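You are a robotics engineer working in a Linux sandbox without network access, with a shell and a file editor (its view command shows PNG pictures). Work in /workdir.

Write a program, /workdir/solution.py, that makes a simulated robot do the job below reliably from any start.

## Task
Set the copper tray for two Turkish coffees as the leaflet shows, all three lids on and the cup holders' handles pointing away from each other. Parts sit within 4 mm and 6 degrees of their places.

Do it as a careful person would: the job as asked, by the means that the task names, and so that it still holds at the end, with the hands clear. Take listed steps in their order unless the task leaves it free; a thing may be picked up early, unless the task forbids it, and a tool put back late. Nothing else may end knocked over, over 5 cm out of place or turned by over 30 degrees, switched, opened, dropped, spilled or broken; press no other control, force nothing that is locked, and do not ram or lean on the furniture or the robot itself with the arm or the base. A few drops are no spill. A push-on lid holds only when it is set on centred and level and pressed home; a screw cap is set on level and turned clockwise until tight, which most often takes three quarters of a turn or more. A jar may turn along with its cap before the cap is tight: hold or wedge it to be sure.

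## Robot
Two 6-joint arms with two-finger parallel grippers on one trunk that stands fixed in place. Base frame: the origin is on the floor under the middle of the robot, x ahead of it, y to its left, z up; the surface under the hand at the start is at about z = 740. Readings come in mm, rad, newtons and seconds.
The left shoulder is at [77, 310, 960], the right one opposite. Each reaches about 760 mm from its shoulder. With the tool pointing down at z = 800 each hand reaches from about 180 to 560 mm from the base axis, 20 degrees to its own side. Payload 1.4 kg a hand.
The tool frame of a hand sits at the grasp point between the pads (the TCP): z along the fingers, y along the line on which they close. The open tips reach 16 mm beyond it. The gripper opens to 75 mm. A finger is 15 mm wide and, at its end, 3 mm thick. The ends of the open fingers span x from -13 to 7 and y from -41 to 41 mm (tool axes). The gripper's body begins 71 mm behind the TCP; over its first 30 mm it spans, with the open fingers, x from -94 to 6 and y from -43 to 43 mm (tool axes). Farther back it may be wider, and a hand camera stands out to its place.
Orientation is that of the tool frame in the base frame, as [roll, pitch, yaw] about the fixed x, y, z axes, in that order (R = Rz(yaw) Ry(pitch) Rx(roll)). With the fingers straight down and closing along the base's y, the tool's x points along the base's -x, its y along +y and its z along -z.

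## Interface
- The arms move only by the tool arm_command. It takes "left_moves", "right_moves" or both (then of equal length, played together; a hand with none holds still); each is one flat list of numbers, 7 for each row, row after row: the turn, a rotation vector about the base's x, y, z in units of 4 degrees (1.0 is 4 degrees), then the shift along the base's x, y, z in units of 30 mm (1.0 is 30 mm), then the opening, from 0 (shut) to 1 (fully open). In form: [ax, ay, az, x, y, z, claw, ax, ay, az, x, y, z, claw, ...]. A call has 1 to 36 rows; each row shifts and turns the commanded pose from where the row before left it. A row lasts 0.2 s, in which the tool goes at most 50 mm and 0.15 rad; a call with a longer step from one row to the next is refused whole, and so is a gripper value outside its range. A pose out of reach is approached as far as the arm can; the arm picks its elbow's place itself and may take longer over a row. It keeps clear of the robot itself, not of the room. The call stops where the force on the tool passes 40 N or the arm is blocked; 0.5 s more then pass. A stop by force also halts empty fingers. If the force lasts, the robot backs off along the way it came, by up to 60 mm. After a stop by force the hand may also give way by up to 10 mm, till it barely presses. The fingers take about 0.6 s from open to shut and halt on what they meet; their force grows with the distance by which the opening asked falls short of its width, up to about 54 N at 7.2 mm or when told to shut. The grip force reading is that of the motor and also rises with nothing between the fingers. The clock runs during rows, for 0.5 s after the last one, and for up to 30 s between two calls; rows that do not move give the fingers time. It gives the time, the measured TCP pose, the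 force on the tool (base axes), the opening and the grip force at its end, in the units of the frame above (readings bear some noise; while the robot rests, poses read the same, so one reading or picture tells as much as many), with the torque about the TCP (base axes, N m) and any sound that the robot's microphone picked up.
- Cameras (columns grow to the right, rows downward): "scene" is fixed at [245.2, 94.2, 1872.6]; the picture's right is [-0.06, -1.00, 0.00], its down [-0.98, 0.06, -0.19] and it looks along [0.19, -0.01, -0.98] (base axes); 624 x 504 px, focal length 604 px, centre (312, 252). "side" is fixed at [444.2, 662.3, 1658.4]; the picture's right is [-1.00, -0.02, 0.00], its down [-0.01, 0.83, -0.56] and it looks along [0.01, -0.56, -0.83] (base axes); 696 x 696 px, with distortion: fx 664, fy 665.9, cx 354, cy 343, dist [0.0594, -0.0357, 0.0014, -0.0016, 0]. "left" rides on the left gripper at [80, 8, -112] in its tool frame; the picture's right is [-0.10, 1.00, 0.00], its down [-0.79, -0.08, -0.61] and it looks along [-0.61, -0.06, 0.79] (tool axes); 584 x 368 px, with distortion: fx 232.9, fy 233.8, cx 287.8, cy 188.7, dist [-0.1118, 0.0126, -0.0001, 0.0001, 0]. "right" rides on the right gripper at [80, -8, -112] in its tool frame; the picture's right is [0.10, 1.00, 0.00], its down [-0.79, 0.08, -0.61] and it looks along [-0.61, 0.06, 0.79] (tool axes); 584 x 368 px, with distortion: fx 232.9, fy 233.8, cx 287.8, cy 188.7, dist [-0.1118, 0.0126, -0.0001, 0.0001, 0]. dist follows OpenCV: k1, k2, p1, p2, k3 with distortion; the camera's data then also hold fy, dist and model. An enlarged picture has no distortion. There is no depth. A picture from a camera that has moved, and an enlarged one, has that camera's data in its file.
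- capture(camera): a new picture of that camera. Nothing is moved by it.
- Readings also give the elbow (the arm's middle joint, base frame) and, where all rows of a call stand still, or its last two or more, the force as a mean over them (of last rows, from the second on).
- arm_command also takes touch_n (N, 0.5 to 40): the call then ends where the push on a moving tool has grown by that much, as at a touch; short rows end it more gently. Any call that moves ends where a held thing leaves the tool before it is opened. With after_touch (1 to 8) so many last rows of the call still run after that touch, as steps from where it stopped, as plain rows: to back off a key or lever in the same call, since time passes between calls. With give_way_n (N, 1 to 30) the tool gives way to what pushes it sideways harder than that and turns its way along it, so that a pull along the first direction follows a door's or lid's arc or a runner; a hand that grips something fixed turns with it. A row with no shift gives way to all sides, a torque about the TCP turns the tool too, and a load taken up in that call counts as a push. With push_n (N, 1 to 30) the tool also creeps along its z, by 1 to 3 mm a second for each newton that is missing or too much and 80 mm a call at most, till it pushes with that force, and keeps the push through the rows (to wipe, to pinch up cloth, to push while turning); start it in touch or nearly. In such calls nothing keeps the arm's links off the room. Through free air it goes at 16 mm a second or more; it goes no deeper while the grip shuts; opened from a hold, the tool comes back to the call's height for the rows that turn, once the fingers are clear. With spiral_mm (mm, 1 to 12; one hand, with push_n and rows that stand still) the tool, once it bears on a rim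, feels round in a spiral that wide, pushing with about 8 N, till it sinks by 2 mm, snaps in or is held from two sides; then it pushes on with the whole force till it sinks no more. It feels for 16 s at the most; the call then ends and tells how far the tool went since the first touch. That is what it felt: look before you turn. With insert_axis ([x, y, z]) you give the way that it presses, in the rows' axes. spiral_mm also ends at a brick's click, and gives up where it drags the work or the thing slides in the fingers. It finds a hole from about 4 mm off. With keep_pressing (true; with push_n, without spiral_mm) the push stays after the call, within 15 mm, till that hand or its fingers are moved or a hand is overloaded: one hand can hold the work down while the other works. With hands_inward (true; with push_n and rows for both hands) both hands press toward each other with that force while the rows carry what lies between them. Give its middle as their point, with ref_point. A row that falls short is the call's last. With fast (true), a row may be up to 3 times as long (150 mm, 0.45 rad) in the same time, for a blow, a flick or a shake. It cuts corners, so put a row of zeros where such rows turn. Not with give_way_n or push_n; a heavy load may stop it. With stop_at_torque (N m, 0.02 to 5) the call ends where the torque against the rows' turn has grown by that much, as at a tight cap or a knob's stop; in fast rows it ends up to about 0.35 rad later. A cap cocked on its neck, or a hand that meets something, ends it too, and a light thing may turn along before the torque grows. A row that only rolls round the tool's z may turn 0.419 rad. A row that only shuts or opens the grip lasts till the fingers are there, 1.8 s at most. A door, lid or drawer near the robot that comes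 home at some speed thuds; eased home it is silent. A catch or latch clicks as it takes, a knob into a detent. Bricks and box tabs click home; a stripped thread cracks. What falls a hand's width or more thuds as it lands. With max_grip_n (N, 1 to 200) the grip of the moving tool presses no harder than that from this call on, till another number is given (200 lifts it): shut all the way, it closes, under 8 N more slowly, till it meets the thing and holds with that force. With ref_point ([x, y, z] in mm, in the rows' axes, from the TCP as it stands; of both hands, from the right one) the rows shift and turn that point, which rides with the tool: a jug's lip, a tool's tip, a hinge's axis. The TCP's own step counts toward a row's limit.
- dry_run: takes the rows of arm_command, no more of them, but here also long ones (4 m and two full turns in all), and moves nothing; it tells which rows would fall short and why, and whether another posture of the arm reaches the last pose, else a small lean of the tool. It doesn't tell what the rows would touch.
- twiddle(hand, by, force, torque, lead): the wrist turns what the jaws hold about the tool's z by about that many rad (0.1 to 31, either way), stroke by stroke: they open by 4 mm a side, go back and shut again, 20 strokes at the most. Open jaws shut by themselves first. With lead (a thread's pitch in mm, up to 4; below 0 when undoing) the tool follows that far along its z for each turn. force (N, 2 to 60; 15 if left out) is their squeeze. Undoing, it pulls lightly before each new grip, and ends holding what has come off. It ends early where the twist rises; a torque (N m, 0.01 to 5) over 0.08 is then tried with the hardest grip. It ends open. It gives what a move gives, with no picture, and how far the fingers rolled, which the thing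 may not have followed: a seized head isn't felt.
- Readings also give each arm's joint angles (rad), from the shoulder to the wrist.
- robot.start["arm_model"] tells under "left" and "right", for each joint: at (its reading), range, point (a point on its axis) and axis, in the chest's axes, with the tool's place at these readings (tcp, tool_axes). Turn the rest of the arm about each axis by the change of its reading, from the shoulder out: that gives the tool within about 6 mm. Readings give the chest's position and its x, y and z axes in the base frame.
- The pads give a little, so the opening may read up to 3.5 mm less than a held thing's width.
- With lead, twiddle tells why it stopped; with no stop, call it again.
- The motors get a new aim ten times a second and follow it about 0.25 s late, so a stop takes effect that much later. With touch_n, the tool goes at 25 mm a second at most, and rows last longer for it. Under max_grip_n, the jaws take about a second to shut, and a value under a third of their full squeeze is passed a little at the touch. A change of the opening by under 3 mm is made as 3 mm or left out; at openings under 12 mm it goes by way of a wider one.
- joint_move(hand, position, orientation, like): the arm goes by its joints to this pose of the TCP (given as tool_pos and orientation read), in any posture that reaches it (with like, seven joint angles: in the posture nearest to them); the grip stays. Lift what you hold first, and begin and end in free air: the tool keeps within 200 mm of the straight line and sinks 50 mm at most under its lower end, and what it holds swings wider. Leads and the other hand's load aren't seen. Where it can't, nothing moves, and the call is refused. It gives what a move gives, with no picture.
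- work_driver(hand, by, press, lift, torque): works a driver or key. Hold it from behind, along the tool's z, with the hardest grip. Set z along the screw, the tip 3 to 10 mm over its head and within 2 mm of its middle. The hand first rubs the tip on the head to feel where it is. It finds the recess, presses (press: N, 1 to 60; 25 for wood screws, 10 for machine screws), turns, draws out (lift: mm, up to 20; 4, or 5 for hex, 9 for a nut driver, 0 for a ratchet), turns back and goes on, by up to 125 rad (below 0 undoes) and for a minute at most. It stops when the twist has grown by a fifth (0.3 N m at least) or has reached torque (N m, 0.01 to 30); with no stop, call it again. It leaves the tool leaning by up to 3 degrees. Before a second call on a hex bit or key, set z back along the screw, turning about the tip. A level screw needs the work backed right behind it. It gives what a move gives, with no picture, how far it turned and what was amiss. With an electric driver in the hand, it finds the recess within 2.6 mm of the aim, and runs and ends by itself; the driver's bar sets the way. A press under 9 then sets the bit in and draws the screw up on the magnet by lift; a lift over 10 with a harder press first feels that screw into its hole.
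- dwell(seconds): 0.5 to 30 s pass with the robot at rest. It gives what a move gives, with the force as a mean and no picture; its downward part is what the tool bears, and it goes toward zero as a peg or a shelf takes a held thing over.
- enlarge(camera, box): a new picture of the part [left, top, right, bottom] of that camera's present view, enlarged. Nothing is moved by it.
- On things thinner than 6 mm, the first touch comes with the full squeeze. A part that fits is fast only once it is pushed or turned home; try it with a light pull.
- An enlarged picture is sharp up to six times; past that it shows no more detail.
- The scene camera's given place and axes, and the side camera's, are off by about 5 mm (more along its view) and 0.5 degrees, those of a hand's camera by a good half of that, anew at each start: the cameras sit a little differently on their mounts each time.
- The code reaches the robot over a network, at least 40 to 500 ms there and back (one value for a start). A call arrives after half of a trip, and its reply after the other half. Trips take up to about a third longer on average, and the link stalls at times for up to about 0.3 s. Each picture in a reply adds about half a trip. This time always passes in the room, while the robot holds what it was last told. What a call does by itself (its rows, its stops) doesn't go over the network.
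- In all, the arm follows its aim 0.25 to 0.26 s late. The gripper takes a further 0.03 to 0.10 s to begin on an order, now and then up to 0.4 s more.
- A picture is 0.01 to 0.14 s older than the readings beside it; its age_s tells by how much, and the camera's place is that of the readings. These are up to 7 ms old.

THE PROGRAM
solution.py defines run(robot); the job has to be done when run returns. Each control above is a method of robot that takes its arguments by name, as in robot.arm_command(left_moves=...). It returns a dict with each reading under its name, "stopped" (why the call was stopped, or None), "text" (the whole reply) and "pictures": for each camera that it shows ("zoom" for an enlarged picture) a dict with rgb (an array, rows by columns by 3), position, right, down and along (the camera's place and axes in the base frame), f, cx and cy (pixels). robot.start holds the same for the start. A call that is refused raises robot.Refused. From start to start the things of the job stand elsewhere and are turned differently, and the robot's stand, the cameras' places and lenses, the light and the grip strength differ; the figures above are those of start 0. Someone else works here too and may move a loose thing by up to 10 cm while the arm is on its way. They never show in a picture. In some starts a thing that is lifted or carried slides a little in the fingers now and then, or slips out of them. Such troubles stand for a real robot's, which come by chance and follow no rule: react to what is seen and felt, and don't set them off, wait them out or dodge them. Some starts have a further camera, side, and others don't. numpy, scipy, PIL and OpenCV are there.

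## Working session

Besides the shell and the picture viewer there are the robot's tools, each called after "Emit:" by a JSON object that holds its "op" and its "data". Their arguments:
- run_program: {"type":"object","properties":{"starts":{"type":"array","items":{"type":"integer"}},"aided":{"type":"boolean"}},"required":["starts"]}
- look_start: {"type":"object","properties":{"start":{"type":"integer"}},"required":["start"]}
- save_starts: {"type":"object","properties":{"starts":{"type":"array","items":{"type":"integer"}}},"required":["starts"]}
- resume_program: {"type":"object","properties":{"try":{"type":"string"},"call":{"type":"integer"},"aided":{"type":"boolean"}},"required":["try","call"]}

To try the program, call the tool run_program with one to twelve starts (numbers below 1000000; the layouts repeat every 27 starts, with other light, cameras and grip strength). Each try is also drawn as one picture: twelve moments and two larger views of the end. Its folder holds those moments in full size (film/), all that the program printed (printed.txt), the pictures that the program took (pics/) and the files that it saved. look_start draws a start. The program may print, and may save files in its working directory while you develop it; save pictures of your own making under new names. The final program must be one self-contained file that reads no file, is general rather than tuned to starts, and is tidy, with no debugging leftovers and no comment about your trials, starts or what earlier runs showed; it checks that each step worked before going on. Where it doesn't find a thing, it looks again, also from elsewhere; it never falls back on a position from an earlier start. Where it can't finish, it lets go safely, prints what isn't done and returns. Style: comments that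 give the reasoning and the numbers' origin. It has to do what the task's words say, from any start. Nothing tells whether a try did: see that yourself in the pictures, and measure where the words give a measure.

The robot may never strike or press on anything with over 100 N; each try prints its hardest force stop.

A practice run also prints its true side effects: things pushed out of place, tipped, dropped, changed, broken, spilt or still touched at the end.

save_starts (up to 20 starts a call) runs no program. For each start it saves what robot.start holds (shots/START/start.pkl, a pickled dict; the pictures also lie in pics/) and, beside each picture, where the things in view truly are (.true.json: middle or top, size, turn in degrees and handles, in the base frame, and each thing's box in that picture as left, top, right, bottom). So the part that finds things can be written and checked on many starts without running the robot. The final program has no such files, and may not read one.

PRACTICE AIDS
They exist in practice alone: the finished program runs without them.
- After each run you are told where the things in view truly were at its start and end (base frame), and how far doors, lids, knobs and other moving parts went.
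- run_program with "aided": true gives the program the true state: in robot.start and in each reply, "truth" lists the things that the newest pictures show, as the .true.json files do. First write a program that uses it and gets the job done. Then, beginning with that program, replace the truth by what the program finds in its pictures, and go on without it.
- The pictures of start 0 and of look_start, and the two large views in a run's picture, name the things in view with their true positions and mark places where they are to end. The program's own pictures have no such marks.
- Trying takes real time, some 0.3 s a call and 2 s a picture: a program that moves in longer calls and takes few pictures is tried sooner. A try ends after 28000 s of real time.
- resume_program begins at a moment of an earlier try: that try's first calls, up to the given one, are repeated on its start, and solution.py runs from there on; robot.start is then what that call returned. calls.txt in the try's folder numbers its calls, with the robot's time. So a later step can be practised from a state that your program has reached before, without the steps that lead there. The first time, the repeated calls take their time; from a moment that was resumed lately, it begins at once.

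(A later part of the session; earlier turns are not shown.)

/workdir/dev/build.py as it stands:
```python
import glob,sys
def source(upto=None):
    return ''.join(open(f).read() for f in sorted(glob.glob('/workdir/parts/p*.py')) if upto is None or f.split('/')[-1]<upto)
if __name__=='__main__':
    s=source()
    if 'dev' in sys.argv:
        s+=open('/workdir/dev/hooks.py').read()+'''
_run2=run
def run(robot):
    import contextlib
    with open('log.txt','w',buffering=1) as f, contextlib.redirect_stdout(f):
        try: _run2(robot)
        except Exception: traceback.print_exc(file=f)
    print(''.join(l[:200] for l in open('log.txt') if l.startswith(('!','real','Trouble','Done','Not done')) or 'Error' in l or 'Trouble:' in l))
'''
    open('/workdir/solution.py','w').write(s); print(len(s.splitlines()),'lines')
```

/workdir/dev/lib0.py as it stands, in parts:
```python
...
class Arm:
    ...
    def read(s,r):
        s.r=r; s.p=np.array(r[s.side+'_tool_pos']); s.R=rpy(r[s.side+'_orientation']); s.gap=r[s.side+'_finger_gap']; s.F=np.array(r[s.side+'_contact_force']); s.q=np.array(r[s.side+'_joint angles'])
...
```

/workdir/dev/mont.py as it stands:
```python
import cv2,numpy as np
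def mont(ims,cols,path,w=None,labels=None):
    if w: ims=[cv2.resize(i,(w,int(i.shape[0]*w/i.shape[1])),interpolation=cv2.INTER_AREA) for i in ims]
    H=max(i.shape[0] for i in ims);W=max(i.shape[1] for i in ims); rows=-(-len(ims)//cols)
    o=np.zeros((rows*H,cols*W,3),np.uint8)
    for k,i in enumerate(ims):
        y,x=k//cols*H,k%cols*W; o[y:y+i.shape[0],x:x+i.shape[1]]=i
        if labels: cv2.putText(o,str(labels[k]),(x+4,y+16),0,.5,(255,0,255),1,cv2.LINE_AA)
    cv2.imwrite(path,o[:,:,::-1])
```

```bash
cd /workdir; cat > dev/puts.py <<'E'
import sys,re,glob
for f in sorted(sum((glob.glob(f'/workdir/runs/{a}*/log.txt') for a in sys.argv[1:]),[])):
    print(f)
    L=open(f).read().splitlines()
    for i,l in enumerate(L):
        if l.startswith('PUT') and 'relay' not in l:
            eq=[k for k in range(max(0,i-8),i) if L[k].strip().startswith('=')]
            s=[re.sub(r' tray \[.*?\] \S+ view',' v',L[k].strip()) for k in eq[-3:]]
            name=l.split(' [')[0].split(' ',2)[2]
            print(' ',name,'|',' | '.join(re.sub(r'\s+',' ',x.replace('= ','')) for x in s[:1]+s[-1:]))
E
python dev/puts.py 025 | cut -c1-330 | grep -v -E "glass|saucer (ok|REJ)|  bowl ok"
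```

```text
/workdir/runs/025_start2/log.txt
  bowl lid ok | bowl est[-1.2 0.3 25.9] T0.0 true[ 0.4 0.7 26. ] T0 ; bowl lid est[-0.9 -0.2 71.1] T0.5 true[ 0.4 0.7 70. ] T0 v [-0.2 -0.3 -0.9] | bowl lid est[-1.1 0.6 70.7] T0.0 true[ 0.4 0.7 70. ] T0 v [-0.1 -0.3 -1. ]
  holder ok | saucer est[-1.8 1.4 11.3] T0.0 true[-1.6 -0.4 12. ] T0 ; holder est[-2.9 1.3 28.7] T0.1 true[-2.1 -0.1 29. ] T0 v [-0.5 0.5 -0.7] | holder est[-3.1 1.2 28.4] T0.0 true[-2.1 -0.1 29. ] T0 v [-0.4 0.4 -0.8]
  holder REJECT | holder est[-0.8 -1. 31.7] T1.0 true[ 0. -0.1 29. ] T1 ; saucer est[ 0.5 -0.1 11.3] T0.0 true[ 1.6 0.9 12. ] T0 v [ 0.3 -0. -1. ] | holder est[-0.1 -0.8 31.7] T1.7 true[ 0. -0.1 29. ] T0 v [ 0.2 -0. -1. ]
  holder ok | holder est[ 0. 0.9 29.5] T1.8 true[ 0.2 2.1 30. ] T1 ; saucer est[ 0.6 0.5 11.3] T0.0 true[ 0.6 1. 12. ] T0 v [-0.5 -0. -0.9] | holder est[-0.1 0.8 28.4] T0.0 true[ 0.2 2.1 29. ] T0 v [-0.4 -0.1 -0.9]
  cup ok | holder est[-3.1 1. 28.4] T0.0 true[-2.1 -0.1 29. ] T0 ; cup est[-2.2 1.1 44.5] T0.8 true[-2.4 0.7 44. ] T0 v [-0.6 0.4 -0.7] | cup est[-1.2 0.2 46.8] T0.0 true[-2.5 -0.2 44. ] T0 v [-0.5 0.3 -0.8]
  cup ok | holder est[ 0.6 0.4 28.4] T0.0 true[ 0.2 2.1 29. ] T0 ; cup est[ 0.8 1.1 46.4] T0.4 true[ 0.7 2. 45. ] T1 v [ 0.3 -0.1 -1. ] | cup est[ 0.2 1.8 46.8] T0.0 true[ 0.8 3. 44. ] T0 v [ 0.2 -0.1 -1. ]
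  cup lid REJECT | cup est[-2.6 -0.7 46.7] T0.0 true[-2.5 -0.2 44. ] T1 ; cup lid est[-2.4 -0.3 88.3] T0.2 true[-0.9 -3.4 89. ] T2 v [-0.2 0.7 -0.7] | cup lid est[-3.3 1.2 87.4] T9.7 true[-2.4 0.7 86. ] T13 v [-0.2 0.7 -0.7]
  cup lid ok | cup est[-2.8 -1.3 46.7] T0.0 true[-2.4 0.7 44. ] T1 ; cup lid est[-3.9 -1.4 88.4] T0.2 true[-2.9 -3.2 88. ] T3 v [-0.1 0.8 -0.5] | cup lid est[-3.1 2. 87. ] T0.0 true[-2.4 0.7 86. ] T10 v [-0.1 0.8 -0.6]
  cup lid ok | cup est[ 1.8 2.5 46.8] T0.0 true[-0.2 3.1 44. ] T0 ; cup lid est[ 0.6 1.2 87. ] T0.5 true[ 0.8 3. 86. ] T1 v [-0.6 -0.4 -0.6] | cup lid est[ 2.8 2.3 87. ] T0.0 true[ 0.8 3. 83. ] T0 v [-0.6 -0.4 -0.7]
  cup REJECT | holder est[ 0.6 0.5 28.4] T0.0 true[ 0.2 2.1 29. ] T0 ; cup est[ 1.3 0.3 44.1] T0.4 true[ 0.7 2. 44. ] T0 v [ 0.5 0.3 -0.8] | cup est[ 1.3 0.1 44.3] T0.5 true[ 0.6 1. 44. ] T0 v [ 0.4 0.3 -0.9]
  cup ok | holder est[ 0.7 0.3 28.4] T0.0 true[ 0.1 1.1 29. ] T0 ; cup est[ 0.3 0.6 44.4] T0.6 true[-0.3 2.1 44. ] T1 v [-0.1 0.5 -0.9] | cup est[ 0.8 -0.2 46.8] T0.0 true[-0.3 2.1 44. ] T0 v [-0.1 0.4 -0.9]
  cup lid REJECT | cup est[-1.9 -1.5 46.7] T0.0 true[-1.4 0.6 45. ] T1 ; cup lid est[-1.1 -0.9 87.7] T0.6 true[ 0.3 -1.6 88. ] T2 v [-0.2 0.7 -0.6] | cup lid est[-2.4 0.6 87.2] T6.7 true[-2.3 1.7 86. ] T9 v [-0.2 0.7 -0.7]
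  cup lid REJECT | cup est[-2.3 -1. 46.7] T0.0 true[-2.4 0.7 45. ] T3 ; cup lid est[-1.8 -1.9 86.9] T0.5 true[-0.8 -2.4 88. ] T3 v [-0.2 0.7 -0.7] | cup lid est[-2.8 1.5 86.6] T7.1 true[-2.3 1.7 86. ] T9 v [-0.2 0.7 -0.7]
  cup lid ok | cup est[-2.3 -0.9 46.7] T0.0 true[-2.3 1.7 44. ] T0 ; cup lid est[-3.9 -0.3 87.4] T0.4 true[-3.5 -0.1 88. ] T2 v [-0.2 0.7 -0.6] | cup lid est[-1.9 -0.6 87. ] T0.0 true[-2.2 2.7 83. ] T0 v [-0.2 0.7 -0.7]
  cup lid REJECT | cup est[-0.3 0.6 46.8] T0.0 true[-0.3 2.1 44. ] T0 ; cup lid est[-0.3 0. 84.2] T1.0 true[-1.4 1.2 84. ] T1 v [ 0.4 0.3 -0.9] | cup lid est[-0.2 -0. 84.5] T0.5 true[-1.4 1.2 83. ] T0 v [ 0.3 0.2 -0.9]
  cup lid ok | cup est[-0.5 0.6 46.8] T0.0 true[-0.3 2.1 44. ] T0 ; cup lid est[-0.3 1. 84.3] T0.5 true[-1.3 2.2 84. ] T2 v [ 0.4 0.3 -0.9] | cup lid est[-1.2 0. 87. ] T0.0 true[-1.3 2.2 83. ] T0 v [ 0.3 0.2 -0.9]
/workdir/runs/025_start3/log.txt
  bowl lid ok | bowl est[ 0.3 1.2 25.9] T0.0 true[ 1. 1.5 26. ] T0 ; bowl lid est[-0.2 2. 71.9] T0.5 true[ 1. 2.5 70. ] T0 v [-0.5 0.7 -0.5] | bowl lid est[-0.5 3.2 70.7] T0.0 true[ 1. 2.5 70. ] T0 v [-0.5 0.7 -0.6]
  holder ok | saucer est[-0.4 0.6 11.3] T0.0 true[-1. -0.5 12. ] T0 ; holder est[-0.2 0.9 29.4] T0.2 true[-0.5 0.5 29. ] T1 v [ 0.4 -0.3 -0.9] | holder est[-0.5 0.2 28.4] T0.0 true[-1.5 0.5 29. ] T0 v [ 0.3 -0.3 -0.9]
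  holder REJECT | saucer est[-0.9 1.3 11.3] T0.0 true[ 1. 2.5 12. ] T0 ; holder est[-1.1 1.6 31.8] T0.6 true[ 0.5 2.7 29. ] T1 v [ 0.4 0.2 -0.9] | holder est[-1.3 2.1 32. ] T0.6 true[ 0.5 2.7 29. ] T0 v [ 0.4 0.2 -0.9]
  holder REJECT | saucer est[-0.7 -0.1 11.3] T0.0 true[ 0. 0.5 12. ] T0 ; holder est[-1.4 0.1 31.4] T0.6 true[-0.5 0.5 29. ] T1 v [ 0.4 0.2 -0.9] | holder est[-2.6 -0. 31.9] T0.6 true[-0.5 0.5 29. ] T0 v [ 0.4 0.2 -0.9]
  holder REJECT | saucer est[-1.5 -2. 11.3] T0.0 true[ 0. -1.5 12. ] T0 ; holder est[-2.3 -2.6 31.5] T0.3 true[-0.5 -1.5 29. ] T0 v [ 0.4 0.2 -0.9] | holder est[-2.5 -2.2 31.6] T0.4 true[-0.5 -1.5 29. ] T0 v [ 0.4 0.2 -0.9]
  holder REJECT | saucer est[-1.6 -1.2 11.3] T0.0 true[ 0. 0.5 12. ] T0 ; holder est[-2.2 -1.1 32.7] T0.8 true[ 0.5 0.5 29. ] T1 v [ 0.4 0.2 -0.9] | holder est[-1.7 -1.3 32.6] T0.9 true[ 0.5 0.5 29. ] T0 v [ 0.4 0.2 -0.9]
/workdir/runs/025_start5/log.txt
  bowl lid REJECT | bowl est[ 0.4 -1.6 25.9] T0.0 true[-0.7 -1. 26. ] T0 ; bowl lid est[ 1.7 -0.9 70.7] T1.9 true[ 0.3 -1.3 70. ] T1 v [ 0.7 0.3 -0.6] | bowl lid est[ 2.2 -1.2 69.7] T3.5 true[ 0.3 -1.3 70. ] T0 v [ 0.7 0.3 -0.7]
  bowl lid ok | bowl est[ 0.3 -0.7 25.9] T0.0 true[ 0.3 -1.3 26. ] T1 ; bowl lid est[ 0.6 -2. 70.2] T0.2 true[ 0.8 -2.6 70. ] T1 v [-0.4 -0.1 -0.9] | bowl lid est[ 0.4 -0.8 70.7] T0.0 true[ 0.3 -1.3 70. ] T0 v [-0.3 -0.1 -0.9]
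  holder REJECT | saucer est[ 0.1 -1.9 11.3] T0.0 true[ 0.1 -0.6 12. ] T0 ; holder est[ 0.4 -3.5 31.4] T0.7 true[-1.3 -3.6 33. ] T3 v [ 0.4 0.2 -0.9] | holder est[ 1.2 -1.6 30.9] T5.9 true[-0.2 -1. 32. ] T8 v [ 0.4 0.2 -0.9]
  holder ok | saucer est[-0.4 -0.7 11.3] T0.0 true[ 0.1 -0.6 12. ] T0 ; holder est[-0.8 0.1 28.9] T1.1 true[ 0.2 -0.2 29. ] T1 v [-0.5 -0.1 -0.9] | holder est[-0.6 0.2 28.4] T0.0 true[ 0.2 -0.2 29. ] T0 v [-0.4 -0. -0.9]
  holder ok | holder est[ 1.6 -1.3 29.2] T0.5 true[ 2.4 -0. 29. ] T0 ; saucer est[ 0.9 -1.6 11.3] T0.0 true[ 2.1 -0.4 12. ] T0 v [ 0.8 -0.1 -0.6] | holder est[ 2.1 -1.6 28.4] T0.0 true[ 2.4 -0. 29. ] T0 v [ 0.8 -0.1 -0.6]
  cup ok | holder est[-0. -0.2 28.4] T0.0 true[ 0.2 -0.2 29. ] T0 ; cup est[-0.2 0.4 45.9] T0.4 true[ 0.5 0.3 45. ] T1 v [ 0.3 -0.4 -0.9] | cup est[-0.6 0.3 46.8] T0.0 true[-0.8 -0.3 44. ] T0 v [ 0.2 -0.4 -0.9]
  cup ok | holder est[ 1.9 -1.8 28.4] T0.0 true[ 2.4 -0. 29. ] T0 ; cup est[ 2.8 -1.4 47.5] T0.2 true[ 3.9 -1.1 48. ] T1 v [ 0.5 -0.7 -0.6] | cup est[ 0.7 0.2 46.8] T0.0 true[ 3. -0.7 44. ] T0 v [ 0.5 -0.6 -0.7]
  cup lid REJECT | cup est[-0.4 -1.3 46.8] T0.0 true[-0.8 -0.3 44. ] T0 ; cup lid est[-0. -0.5 85.8] T1.5 true[ 0.1 -0.6 87. ] T2 v [-0.1 0.5 -0.9] | cup lid est[-0.2 -1.2 83.1] T0.5 true[-0.2 -1.5 83. ] T0 v [-0.1 0.4 -0.9]
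  cup lid REJECT | cup est[-0.5 0.3 46.8] T0.0 true[-0.8 -0.3 44. ] T0 ; cup lid est[-0.9 0.1 84.4] T1.1 true[-0.8 -0.3 85. ] T2 v [ 0.1 -0.5 -0.9] | cup lid est[-0.9 0.1 83.3] T0.6 true[-0.4 0.7 83. ] T0 v [ 0. -0.4 -0.9]
  cup lid REJECT | cup est[-0.6 0.4 46.8] T0.0 true[-0.8 -0.3 44. ] T0 ; cup lid est[-1. 0.4 85.5] T1.2 true[-0.8 -0.3 85. ] T2 v [ 0. -0.5 -0.9] | cup lid est[-1.1 0.3 84. ] T0.6 true[-0.4 0.7 83. ] T0 v [ 0. -0.4 -0.9]
  cup lid REJECT | cup est[-1.5 0.8 46.8] T0.0 true[-1.4 1. 44. ] T0 ; cup lid est[-1.4 0.6 84.6] T0.2 true[-1.7 0.1 84. ] T1 v [ 0.1 -0.5 -0.9] | cup lid est[-1.6 0.6 83.8] T0.6 true[-1.4 1. 83. ] T0 v [ 0. -0.4 -0.9]
  cup lid ok | cup est[-1.4 0.9 46.8] T0.0 true[-1.4 1. 44. ] T0 ; cup lid est[-1. 0.7 86. ] T0.7 true[-1.4 1. 86. ] T2 v [ 0.1 -0.5 -0.9] | cup lid est[-1. 2.5 87. ] T0.0 true[-0.1 1.6 83. ] T0 v [ 0. -0.4 -0.9]
  cup lid REJECT | cup est[ 0.9 -0.1 46.8] T0.0 true[ 3. -0.7 44. ] T0 ; cup lid est[ 1.6 -1.6 87.7] T0.3 true[ 1.5 0.9 88. ] T3 v [ 0.5 -0.7 -0.5] | cup lid est[ 2.2 -2.4 86.4] T6.8 true[ 3. -0.7 86. ] T10 v [ 0.5 -0.7 -0.6]
  cup lid REJECT | cup est[ 2.3 1.4 46.7] T0.0 true[ 3. -0.7 44. ] T0 ; cup lid est[ 3.9 0.6 90.5] T0.8 true[ 5.4 2.7 90. ] T6 v [-0.1 -0.9 -0.4] | cup lid est[ 2. -0.1 87.6] T10.1 true[ 3. -0.7 86. ] T16 v [-0.1 -0.9 -0.5]
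/workdir/runs/025_start7/log.txt
  bowl lid ok | bowl est[-1.3 -0.4 25.9] T0.0 true[-0.2 -0.4 26. ] T0 ; bowl lid est[-0.4 -0.8 72.1] T0.3 true[-0.2 -0.4 70. ] T0 v [ 0.8 0.1 -0.6] | bowl lid est[ 1.4 -0.7 70.7] T0.0 true[-0.2 -0.4 70. ] T0 v [ 0.7 0.1 -0.7]
  holder ok | saucer est[-0.6 -1.2 11.3] T0.0 true[-1.2 -0.9 12. ] T0 ; holder est[-0.9 -0.4 28.7] T0.3 true[-1.7 -0.2 29. ] T0 v [ 0.6 -0.4 -0.7] | holder est[-0.9 -0.7 28.4] T0.0 true[-1.7 -0.2 29. ] T0 v [ 0.5 -0.3 -0.8]
  holder ok | saucer est[-0.5 -0.8 11.3] T0.0 true[ 0.1 -0.2 12. ] T0 ; holder est[-1. -1.1 29. ] T1.0 true[-1.4 -0.6 29. ] T0 v [-0.8 -0.1 -0.7] | holder est[-1.7 -1.2 28.4] T0.0 true[-1.4 -0.6 29. ] T0 v [-0.7 -0.1 -0.7]
  cup REJECT | holder est[-1. 0.2 28.4] T0.0 true[-1.7 -0.2 29. ] T0 ; cup est[-1.7 0.8 44.9] T0.2 true[-2.1 0.2 45. ] T1 v [ 0.2 0.2 -1. ] | cup est[-1. 0.7 44.1] T1.3 true[-1.1 0.1 44. ] T0 v [ 0.1 0.2 -1. ]
  cup REJECT | holder est[-0.9 0. 28.4] T0.0 true[-1.7 -0.2 29. ] T0 ; cup est[-1.4 1. 45. ] T0.7 true[-2.1 0.2 45. ] T1 v [ 0.2 0.2 -1. ] | cup est[-0.9 1.1 44.2] T1.7 true[-1.1 0.1 44. ] T0 v [ 0.1 0.2 -1. ]
  cup ok | holder est[-0.5 0.2 28.4] T0.0 true[-0.6 0.7 29. ] T0 ; cup est[-1.3 -0.5 44.9] T0.5 true[-2.1 0.2 45. ] T1 v [ 0.2 0.3 -1. ] | cup est[-0.5 -1.1 46.8] T0.0 true[-1.1 0.1 44. ] T0 v [ 0.1 0.2 -1. ]
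  cup REJECT | holder est[-1.5 -1.2 28.4] T0.0 true[-1.4 -0.6 29. ] T0 ; cup est[-1.9 -0.6 44.6] T0.8 true[-1.9 -0.1 45. ] T1 v [-0.8 0. -0.6] | cup est[-2.2 -0.8 44.2] T0.9 true[-1.9 -0.1 44. ] T0 v [-0.7 0. -0.7]
  cup ok | holder est[-1.6 -1.2 28.4] T0.0 true[-1.4 -0.6 29. ] T0 ; cup est[-2.2 -0.6 44.2] T1.2 true[-0.9 -0.1 44. ] T0 v [-0.2 0.2 -1. ] | cup est[-1.5 -0.7 46.8] T0.0 true[-0.9 -0.1 44. ] T0 v [-0.1 0.2 -1. ]
  cup lid REJECT | cup est[-0.2 1.4 46.8] T0.0 true[-1.1 0.1 44. ] T0 ; cup lid est[-1. -0.4 86.9] T0.7 true[-2.1 1.2 87. ] T2 v [-0.1 -0.8 -0.6] | cup lid est[-0.4 -0.3 83.7] T0.7 true[-1.1 0.1 83. ] T0 v [-0.1 -0.7 -0.7]
  cup lid REJECT | cup est[-0. 0.9 46.8] T0.0 true[-1.1 0.1 44. ] T0 ; cup lid est[ 0.6 0.2 87.7] T0.7 true[-0. 2.1 89. ] T2 v [-0.2 -0.7 -0.7] | cup lid est[-0.5 -0.6 86.9] T8.9 true[-1.2 -0.9 86. ] T10 v [-0.2 -0.7 -0.7]
  cup lid REJECT | cup est[ 0.2 1.1 46.8] T0.0 true[-1.1 0.1 44. ] T0 ; cup lid est[-0.6 2.5 87.9] T0.9 true[ 0.1 4.1 89. ] T1 v [-0.3 -0.8 -0.6] | cup lid est[-0.4 -0.3 86.9] T10.9 true[-1.2 -0.9 86. ] T13 v [-0.3 -0.7 -0.7]
  cup lid REJECT | cup est[-0.7 1.8 46.8] T0.0 true[-1.2 -0.9 44. ] T0 ; cup lid est[-0.6 0.5 88.3] T0.2 true[-1. 2.1 89. ] T3 v [ 0.1 -0.8 -0.6] | cup lid est[-0.3 -0.4 87. ] T7.8 true[-1.2 -0.9 86. ] T10 v [ 0.1 -0.7 -0.7]
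```

```bash
cd /workdir; df -h . | tail -1; du -sh runs; grep -h -E "Trouble|^SURVEY|^!" runs/025_start{3,5,7}/log.txt | cut -c1-150; ls runs/025_start3 runs/025_start3/pics | head -30; head -c 1500 runs/025_start3/calls.txt; cat dev/refine.py | head -70
```

```text
/dev/vda        252G  4.7G   77G   6% /
3.1G	runs
SURVEY c23 t66 tray [521.4  66.  740. ] -90 saucer[396, -188, 754] 0.83/0.80 T16; cup[525, 306, 771] 0.85/0.81; cup[519, -197, 771] 0.84/0.80; cup lid
Trouble: the right arm was stopped: stopped in row 6 (right hand): the held thing left the tool; the commanded pose is now the measured one
Trouble: the right arm was stopped: out of reach
SURVEY c756 t1406 tray [521.1  67.1 740. ] -90 saucer[483, -22, 751] 0.28/0.31; cup[525, 306, 771] 0.00/0.00; cup[519, -197, 771] 0.00/0.00; cup lid[5
Trouble: no holder is found
SURVEY c828 t1727 tray [521.1  67.3 740. ] -90 saucer[483, -22, 751] 0.44/0.47; cup[525, 306, 771] 0.00/0.00; cup[519, -197, 771] 0.74/0.66; cup lid[5
Trouble: no holder is found
! dev time limit
SURVEY c25 t67 tray [474.   19.9 740. ] 21 saucer[402, -206, 758] 0.86/0.84 T22; glass[509, -316, 784] 0.75/0.70; cup[554, -175, 771] 0.86/0.88; cup l
Trouble: the saucer does not go down into its place
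SURVEY c379 t607 tray [474.6  20.4 740. ] 21 saucer[305, -133, 748] 0.84/0.80; glass[379, 45, 780] 0.59/0.55; cup[554, -175, 771] 0.86/0.88; cup lid[5
Trouble: the saucer does not go down into its place
SURVEY c561 t880 tray [475.   20.5 740. ] 21 saucer[463, -262, 756] 0.86/0.83; glass[379, 45, 780] 0.58/0.54; cup[554, -175, 771] 0.86/0.88; cup lid[5
! dev time limit
SURVEY c23 t61 tray [488.8 -32.3 740. ] 93 saucer[435, -311, 756] 0.94/0.94; cup[546, -275, 771] 0.90/0.89; bowl lid[630, -262, 776] 0.83/0.71; cup li
SURVEY c823 t1261 tray [487.7 -30.4 740. ] 93 saucer[531, -118, 751] 0.80/0.81; bowl lid[453, -33, 811] 0.37/0.00; cup lid[555, 282, 770] 0.00/0.00; c
Trouble: the cup or a thing near it is not where it was
SURVEY c960 t1532 tray [488.  -31.5 740. ] 93 saucer[532, -119, 751] 0.72/0.80; bowl lid[453, -34, 811] 0.35/0.00; cup lid[555, 282, 770] 0.00/0.00; c
Trouble: the cup or a thing near it is not where it was
SURVEY c1060 t1752 tray [487.9 -30.7 740. ] 93 saucer[532, -118, 751] 0.73/0.81; bowl lid[453, -33, 811] 0.14/0.00; cup lid[555, 282, 770] 0.00/0.00; 
Trouble: the cup or a thing near it is not where it was
SURVEY c1161 t1960 tray [488.3 -30.8 740. ] 94 saucer[532, -118, 751] 0.58/0.47; bowl lid[454, -33, 811] 0.00/0.00; cup lid[555, 282, 770] 0.39/0.00; 
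! dev time limit
runs/025_start3:
calls.txt
dbg
film
film.png
log.txt
pics
printed.txt
solution.py

runs/025_start3/pics:
000_left.json
000_left.png
000_right.json
000_right.png
000_scene.json
000_scene.png
000_side.json
000_side.png
004_zoom.json
004_zoom.png
005_zoom.json
005_zoom.png
006_zoom.json
006_zoom.png
007_zoom.json
007_zoom.png
008_zoom.json
008_zoom.png
009_zoom.json
1 4.5 s arm_command
2 8.5 s arm_command
3 8.7 s enlarge
4 9.1 s enlarge
5 9.5 s enlarge
6 9.8 s enlarge
7 10.2 s enlarge
8 10.6 s enlarge
9 10.9 s enlarge
10 11.3 s enlarge
11 11.7 s enlarge
12 24.5 s enlarge
13 25.1 s enlarge
14 25.7 s enlarge
15 26.3 s enlarge
16 27.0 s enlarge
17 27.5 s enlarge
18 28.2 s enlarge
19 28.8 s enlarge
20 29.4 s enlarge
21 30.5 s enlarge
22 31.9 s enlarge
23 33.2 s enlarge
24 38.8 s arm_command
25 39.0 s enlarge
26 39.5 s capture
27 39.9 s enlarge
28 43.8 s arm_command
29 44.0 s capture
30 44.4 s enlarge
31 50.1 s arm_command
32 50.4 s capture
33 50.7 s enlarge
34 53.2 s arm_command
35 53.4 s capture
36 53.8 s enlarge
37 56.0 s arm_command
38 56.3 s capture
39 56.6 s enlarge
40 58.0 s arm_command
41 59.2 s arm_command
42 60.3 s arm_command
43 61.5 s arm_command
44 63.8 s arm_command
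45 65.7 s arm_command
46 66.0 s capture
47 66.4 s enlarge
48 70.8 s arm_command
49 71.1 s capture
50 71.5 s enlarge
51 73.8 s arm_command
52 74.0 s capture
53 74.4 s enlarge
54 75.7 s arm_command
55 76.9 s arm_command
56 78.1 s arm_command
57 78.3 s capture
58 78.7 s enlarge
59 80.0 s arm_command
60 81.2 s arm_command
61 81.5 s capture
62 81.8 s enlarge
63 83.3 s arm_command
64 84.5 s arm_command
65 85.6 s arm_command
66 86.8 s arm_command
67 88.5 s arm_command
68 88.8 s capture
69 89.2 s enlarge
70 90.7 s arm_command
71 92.8 s arm_command
72 93.0 s capture
73 93.4 s enlarge
74 95.5 s arm_command
75 95.8 s capture
76 96.2 s enlarge
77 102.6 s arm_command
78 107.3 s afrom core import *
import core
FITS=pickle.load(open('fits.pkl','rb'))
def refine(name,sh,outline,iters=6,handle=None,pin=()):
    outline=np.array(outline,float); wires=np.array(sh.wires,float).reshape(-1,3); creases=np.array(sh.creases,float).reshape(-1,2)
    handle=None if sh.handle is None else np.array(sh.handle if handle is None else handle,float)
    hollow=sh._hollow
    data=[(k,View(z),Thing(sh,Pose(p,R)),from_truth(t).pose) for k,d,z,t,p,R,s,g in FITS if t['name']==name and s>0.5]
    o0=outline.copy(); nO,nW,nC=len(outline),len(wires),len(creases); nH=0 if handle is None else len(handle)
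    N=2*(nO+nW+nC+nH)
    for it in range(iters):
        S=Shape(sh.name,outline.tolist(),hollow,wires.tolist(),creases.tolist(),sh.knob,None if handle is None else handle.tolist(),sh.clear)
        A=np.zeros((N,N)); b=np.zeros(N); sc=[]
        reach=2.5 if it<3 else 1.2
        for kind,v,th,p0 in data:
            th.shape=S
            fit([v],[th],[loose(th,10,8,.7 if kind=='scene' else 3,4)],[2,1.2],step=2); sc.append(th.score)
            rows=th.edges(v.pose.p,1.5); rows=rows[v.shows(rows[:,:3],5)]
            side,off,st,px=v.measure(rows,reach)
            k=np.argmax(st*np.exp(-.5*(off/(reach*.7))**2),1); off=off[np.arange(len(k)),k]; st=st[np.arange(len(k)),k]
            noise=np.hypot(.6*px,np.where(rows[:,9]==PLAIN,.3,.1)); w=st**2/noise**2/(1+(off/(noise*(4 if it<3 else 1.5)))**2)/4
            P=th.pose.into(rows[:,:3]); s=side@th.pose.R; r=np.hypot(P[:,0],P[:,1]); sr=(s[:,0]*P[:,0]+s[:,1]*P[:,1])/np.maximum(r,1e-6); sz=s[:,2]
            J=np.zeros((len(rows),N))
            for i in range(len(rows)):
                q=np.array([r[i],P[i,2]]); g=np.array([sr[i],sz[i]])
                def poly(line,base,g):
                    d=np.diff(line,axis=0); t=np.clip(((q-line[:-1])*d).sum(1)/(d*d).sum(1),0,1); e=np.linalg.norm(line[:-1]+d*t[:,None]-q,axis=1); j=e.argmin()
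                    J[i,base+2*j:base+2*j+2]+=g*(1-t[j]); J[i,base+2*j+2:base+2*j+4]+=g*t[j]
                if rows[i,9]==WIRE:
                    e=np.linalg.norm(wires[:,:2]-q,axis=1)
                    if e.min()<.01: j=e.argmin(); J[i,2*nO+2*j:2*nO+2*j+2]=g
                    else: poly(handle[:,[0,2]],2*(nO+nW+nC),g)
                elif nC and np.linalg.norm(creases-q,axis=1).min()<.01:
                    j=np.linalg.norm(creases-q,axis=1).argmin(); J[i,2*(nO+nW)+2*j:2*(nO+nW)+2*j+2]=g
                else: poly(outline,0,g)
            K=np.c_[side,np.cross(rows[:,:3]-th.middle,side)]
            spread=np.r_[30,30,30,np.radians([.6,.6,30] if kind=='scene' else [3,3,30])]
            H=K.T@(K*w[:,None])+np.diag(spread**-2.); h=K.T@(w*off)
            tl=turn_of(swing(th.pose.axis,UP)); h[3:]+=tl/spread[3:]**2
            u=np.r_[unit(th.middle-v.pose.p),0,0,0]; sd=15 if kind=='scene' else 10; H+=np.outer(u,u)/sd**2; h+=u*(u[:3]@(p0.p-th.pose.p))/sd**2
            B=J.T@(K*w[:,None]); Hi=np.linalg.inv(H)
            A+=J.T@(J*w[:,None])-B@Hi@B.T; b+=J.T@(w*off)-B@Hi@h
        prior=np.full(N,1.5**-2); 
        for j in range(nO):
            if o0[j,0]==0: prior[2*j]=1e6
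            if o0[j,1]==0: prior[2*j+1]=1e6
        for j in pin: prior[j]=1e4
        back=np.zeros(N); back[:2*nO]=(o0-outline).ravel()
        x=np.linalg.solve(A+np.diag(prior),b+prior*back); sd=np.sqrt(np.diag(np.linalg.inv(A+np.diag(prior))))
        outline+=x[:2*nO].reshape(-1,2); wires[:,:2]+=x[2*nO:2*(nO+nW)].reshape(-1,2); creases+=x[2*(nO+nW):2*(nO+nW+nC)].reshape(-1,2)
        if nH: handle[:,[0,2]]+=x[2*(nO+nW+nC):].reshape(-1,2)
    print(name,'score',np.mean(sc).round(3)); print(' outline',[tuple(x) for x in outline.round(1).tolist()]); print(' sd',sd[:2*nO].round(1).tolist())
    print(' wires',wires.round(2).tolist(),'creases',creases.round(2).tolist(),sd[2*nO:2*(nO+nW+nC)])
    if nH: print(' handle',handle[:,[0,2]].round(1).tolist())
    hand=[(v,th) for k,v,th,_ in data if k=='hand']; hand.sort(key=lambda e:unit(e[0].pose.p-e[1].middle)[2])
    return [draw(v.facing(th.middle,42,6),[th]) for v,th in (hand[0],hand[len(hand)//2])]
HOL={SAUCER:[(44, 14.6), (18.4, 8), (17.6, 3.5), (0, 3.5)],HOLDER:[(23.5, 40.5), (21.5, 21), (12, 16), (0, 16)],CUP:[(22.6, 43.5), (20, 21), (11, 4), (0, 4)],GLASS:[(20.5, 70.5), (17, 7), (0, 7)],BOWL:[(26.5, 42.5), (25, 27), (0, 27)]}
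for s in NAMES.values(): s._hollow=HOL.get(s,[])
if __name__=='__main__':
    ims=[]
    for n,s in NAMES.items():
        if s is not TRAY: ims+=refine(n,s,s.outline)
    mont(ims,4,'/workdir/pics/a.png')
```

```bash
cd /workdir; grep -n -B9 -A6 "held thing left" runs/025_start3/log.txt | cut -c1-200; echo; grep -n -E "^CHOOSE|^PUT|^Trouble" runs/025_start5/log.txt | cut -c1-140 | head -30;  grep -n -B12 -m1 "does not go down" runs/025_start5/log.txt | cut -c1-170
```

```text
478-CHOOSE c660 t1089 holder [482.9 -20.  772.6] right cost 0.0 lean 1 saucer+ None
479-   L167 c663 eye [ 0.6 -0.1  1.1] [ 0.1 -0.  -0.2] | holder[-0.   1.5 -0.7][-0.2 -0.5  0.9] | tray:0.58/126 saucer:0.44/118 cup:0.87/38 bowl lid:0.67/107 glass:0.66/132 glass:0.50/35 bowl:0.65/74 
480-      = holder est[-1.7 -0.9 31.9] T1.0 true[ 0.5  0.5 29. ] T0 tray [521.  67.] -90.0 view [ 0.4  0.2 -0.9]
481-   L168 c666 eye [ 0.2 -0.4  0.5] [-0.1  0.   0. ] | holder[-0.5  0.5  0.8][ 0.6  0.5 -0.6] | tray:0.65/119 saucer:0.56/101 bowl lid:0.70/123 glass:0.68/97 glass:0.52/19 bowl:0.66/78 holder:0.67/1
482-      = holder est[-2.  -1.4 32.7] T0.6 true[ 0.5  0.5 29. ] T0 tray [521.  67.] -90.0 view [ 0.4  0.2 -0.9]
483-   L169 c669 eye [-0.4  0.7  0.1] [-0.1  0.1  0.1] | holder[ 0.3 -0.7 -0.5][-0.4 -0.3  2.1] | tray:0.67/112 saucer:0.57/86 bowl lid:0.74/127 glass:0.67/84 glass:0.54/13 bowl:0.70/80 holder:0.69/15
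484-      = holder est[-1.5 -1.2 32.2] T0.8 true[ 0.5  0.5 29. ] T0 tray [521.  67.] -90.0 view [ 0.5  0.2 -0.9]
485-   trim [ 0.9 -2.2 -1.8] [0. 0. 0.]
486-   fingers 0 gap 51.0
487:Trouble: the right arm was stopped: stopped in row 6 (right hand): the held thing left the tool; the commanded pose is now the measured one
488-   fingers 0 gap 21.4
489-   L170 c677 eye [ 0.5  1.1 -0.8] [-0.  -0.  -0.2] | holder[ 0.4  0.8 -0.1][ 1.9 -0.4  0.1] | tray:0.37/84 saucer:0.39/132 holder:0.04/128
490-   L171 c677 eye [ 0.1  0.2 -0.2] [-0.  -0.  -0.1] | holder[ 0.5 -0.5  0.1][ 1.  -0.9 -0.3] | tray:0.36/84 saucer:0.39/132 holder:0.20/83
491-   L172 c680 eye [ 0.3  0.7 -1.5] [-0.1 -0.3 -0.1] | holder[ 0.5 -0.2  0.3][-1.   0.1  0. ] | tray:0.20/93 saucer:0.54/139 holder:0.05/87
492-   L173 c680 eye [ 0.3  0.1 -0.7] [-0.1 -0.1 -0.1] | holder[-0.   0.  -0.1][ 0.2 -0.1 -0. ] | tray:0.21/93 saucer:0.54/139 holder:0.17/79
493-   trim [-1.1  0.1 -7.7] [ 0.1 -0.  -0. ]

2:CHOOSE c25 t67 bowl [644.9 260.8 770.4] left cost 1.2 lean 30 bowl None
8:CHOOSE c32 t78 bowl [644.9 260.8 770.4] left cost 1.1 lean 30 bowl None
40:PUT c77 bowl ok [ 1.2 -0.5  0. ] tilt 0.0 score 0.64 yaw 0.0
41:CHOOSE c77 t147 bowl lid [ 645.8 -215.9  775.9] right cost 1.1 lean 30 bowl None
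47:CHOOSE c85 t163 bowl lid [ 645.8 -215.9  775.9] right cost 1.0 lean 30 bowl None
66:PUT c116 bowl lid REJECT [ 0.   0.2 -0.9] tilt 3.5 score 0.69 yaw 0.0
67:CHOOSE c116 t210 bowl lid [461.7  56.5 809.7] left cost 0.0 lean 4 bowl None
97:PUT c157 bowl lid ok [ 0.1 -0.  -0. ] tilt 0.0 score 0.76 yaw 0.0
98:CHOOSE c157 t272 glass [ 509.1 -316.1  784.4] right cost 0.0 lean 0 glass- None
131:PUT c207 glass ok [ 0.9 -0.1  0. ] tilt 0.0 score 0.58 yaw 0.0
132:CHOOSE c207 t351 glass [639.6 345.  784.4] left cost 1.0 lean 30 glass+ None
179:PUT c270 glass ok [ 0.5 -0.2  0. ] tilt 0.0 score 0.58 yaw 0.0
180:CHOOSE c270 t449 saucer [ 402.3 -205.9  758.1] right cost 4.8 lean 46 saucer+ None
224:Trouble: the saucer does not go down into its place
236:PUT c357 saucer relay [1.1 6.5 0. ] tilt 0.0 score 0.65 yaw 0.0
239:CHOOSE c379 t607 saucer [ 305.5 -132.7  747.5] right cost 5.0 lean 53 saucer+ None
284:PUT c445 saucer REJECT [11.4  6.7  3.5] tilt 6.1 score 0.73 yaw 0.0
285:CHOOSE c445 t710 saucer [579.7  23.2 754.6] left cost 5.2 lean 52 saucer+ None
345:Trouble: the saucer does not go down into its place
354:PUT c538 saucer relay [ 2.5 -1.9 -0. ] tilt 0.0 score 0.74 yaw 0.0
357:CHOOSE c561 t881 saucer [ 462.6 -262.2  755.5] left cost 4.2 lean 53 saucer+ None
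414:PUT c640 saucer ok [ 2.2 -1.7  0. ] tilt 0.0 score 0.57 yaw 0.0
416:CHOOSE c642 t1000 saucer [410.  247.4 751.2] left cost 5.2 lean 54 saucer- None
444:PUT c684 saucer ok [ 1.7 -2.3  0. ] tilt 0.0 score 0.52 yaw 0.0
446:CHOOSE c687 t1076 holder [455.  497.2 761.4] left cost 0.0 lean 0 saucer- None
483:PUT c743 holder REJECT [ 1.  -1.5  2.6] tilt 5.9 score 0.63 yaw 1.9
484:CHOOSE c743 t1162 holder [406.4 -47.4 770.9] left cost 0.0 lean 6 saucer- None
511:PUT c780 holder ok [-0.5  0.8 -0. ] tilt 0.0 score 0.68 yaw -0.3
512:CHOOSE c780 t1213 holder [ 426.1 -369.8  765.7] right cost 1.3 lean 31 saucer+ None
534:PUT c817 holder ok [1.1 0.5 0. ] tilt 0.0 score 0.77 yaw 0.8
212-   L72 c318 eye [-0.   0.1 -0.6] [0.  0.1 0. ] | saucer[-0.  -0.  -0.1][-0.   0.2 -0.1] | tray:0.65/102 cup:0.62/38 bowl lid:0.65/27 glass:0.67/75 bowl:0.62/14 saucer
213-      = saucer est[ 4.2  1.5 25.9] T22.4 true[ 8.2  1.6 23. ] T23 tray [471.  13.] 21.0 view [ 0.8 -0.2 -0.6]
214-   L73 c321 eye [ 0.4 -0.4  1.4] [ 0.1  0.  -0. ] | saucer[ 0. -0. -0.][ 0.1 -0.1 -0.1] | tray:0.67/102 cup:0.65/37 bowl lid:0.70/28 glass:0.65/76 bowl:0.68/14 saucer
215-      = saucer est[ 4.4  1.2 25.7] T22.0 true[ 8.2  1.6 23. ] T22 tray [471.  13.] 21.0 view [ 0.8 -0.2 -0.6]
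216-   L74 c324 eye [ 0.1 -0.3 -1.3] [-0.1  0.  -0. ] | saucer[ 0.1  0.  -0.1][ 0.  -0.1 -0.1] | tray:0.68/101 cup:0.63/35 bowl lid:0.64/27 glass:0.66/75 bowl:0.70/13 sau
217-      = saucer est[ 4.3  1.2 25.8] T22.0 true[ 8.2  1.6 23. ] T22 tray [471.  13.] 21.0 view [ 0.8 -0.2 -0.6]
218-   L75 c327 eye [ 0.2 -0.1  1.5] [ 0. -0. -0.] | saucer[-0.1 -0.1 -0.1][ 0.4 -0.5 -0. ] | tray:0.65/101 cup:0.64/34 bowl lid:0.70/27 glass:0.65/75 bowl:0.70/16 saucer
219-      = saucer est[ 4.1  1.2 25.2] T21.2 true[ 8.2  1.6 23. ] T22 tray [471.  13.] 21.0 view [ 0.8 -0.2 -0.6]
220-   L76 c330 eye [-0.1 -0.1 -1.5] [-0. -0.  0.] | saucer[ 0.1  0.1 -0.1][-0.1  0.  -0. ] | tray:0.66/101 cup:0.61/38 bowl lid:0.67/28 glass:0.66/77 bowl:0.66/15 saucer
221-      = saucer est[ 4.2  1.6 25.4] T21.8 true[ 7.2  1.9 23. ] T22 tray [472.  13.] 21.0 view [ 0.8 -0.2 -0.6]
222-   L77 c333 eye [ 0.1 -0.2  1.3] [ 0.1  0.  -0. ] | saucer[ 0.1  0.1 -0. ][-0.1  0.1 -0. ] | tray:0.64/102 cup:0.62/38 bowl lid:0.68/28 glass:0.66/76 bowl:0.65/15 sau
223-      = saucer est[ 4.4  1.6 25.2] T21.9 true[ 7.2  1.9 23. ] T22 tray [472.  13.] 21.0 view [ 0.8 -0.2 -0.6]
224:Trouble: the saucer does not go down into its place
```

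```bash
cd /workdir; python - <<'E'
import json,glob,collections
S=collections.defaultdict(collections.Counter)
for f in glob.glob('shots/*/pics/*scene.true.json'):
    d=json.load(open(f))
    d=d if isinstance(d,list) else d.get('things',d)
    for t in d: S[t['name']][tuple(t.get('size',()))]+=1
for k,v in S.items(): print(k,v.most_common(4))
print(d[0])
E
cat dev/core.py | head -40; cat runs/025_start5/pics/026_left.json runs/025_start5/pics/027_zoom.json 2>/dev/null | tr -d ' \n' | cut -c1-1200
```

```text
copper coffee tray [((300.0, 205.0, 14.0), 40)]
metal saucer [((90.0, 90.0, 16.0), 80)]
cup holder [((72.0, 53.0, 42.0), 80)]
porcelain cup [((51.0, 51.0, 45.0), 80)]
small cup lid [((51.0, 51.0, 45.0), 80)]
small water glass [((46.0, 46.0, 72.0), 80)]
footed sweet bowl [((59.0, 59.0, 44.0), 40)]
large sweet lid [((61.0, 61.0, 56.0), 40)]
sweets board [((220.0, 290.0, 8.0), 34)]
cup board [((220.0, 290.0, 8.0), 40)]
teal t-shirt [((), 12)]
{'name': 'copper coffee tray', 'centre': [489.0, -32.0, 747.0], 'size': [300.0, 205.0, 14.0], 'yaw': 93.0, 'tilt': 0, 'foot_top_z': [740.0, 754.0], 'box': [243, 194, 379, 337]}
import sys,pickle,glob,time; sys.path.insert(0,'/workdir/dev')
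import build as _b
for _f in sorted(glob.glob('/workdir/parts/p*.py')): exec(compile(open(_f).read(),_f,'exec'),globals())
from mont import mont
np.set_printoptions(precision=2,suppress=True,linewidth=170)
NAMES={'metal saucer':SAUCER,'cup holder':HOLDER,'porcelain cup':CUP,'small cup lid':CUP_LID,'small water glass':GLASS,'footed sweet bowl':BOWL,'large sweet lid':BOWL_LID,'copper coffee tray':TRAY}
def from_truth(t):
    sh=NAMES[t['name']]; R=about_z(np.radians(t['yaw'])); c=np.array(t['centre'])
    if sh is TRAY: return Thing(sh,Pose([c[0],c[1],740],R))
    if sh is HOLDER: c=c-R[:,0]*9.5
    return Thing(sh,Pose(c-[0,0,sh.height/2] if t['tilt'] else [c[0],c[1],t['foot_top_z'][0]],R))
def draw(view,things,screens=(),k=1,step=2.0,im=None):
    im=cv2.resize(view.rgb,None,fx=k,fy=k,interpolation=cv2.INTER_CUBIC) if im is None else im
    for t in things:
        rows=t.edges(view.pose.p,step,screens)
        if not len(rows): continue
        uv,n,sc,_=view.across(rows); uv=uv+n*(rows[:,10]*sc*(rows[:,9]==PLAIN))[:,None]
        for (u,v),kind,ok in zip(uv*k,rows[:,9],view.shows(rows[:,:3])):
            if ok: cv2.circle(im,(int((u-.5)*16),int((v-.5)*16)),14,[(0,255,0),(0,0,255),(255,0,255)][int(kind)],-1,cv2.LINE_AA,4)
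    return im
{"position":[276.0,-71.6,1846.8],"right":[0.2952,-0.9554,0.0],"down":[-0.9438,-0.2916,-0.1554],"along":[0.1485,0.0459,-0.9878],"f":2787.4,"cx":546.0,"cy":552.0,"age_s":0.099}
```

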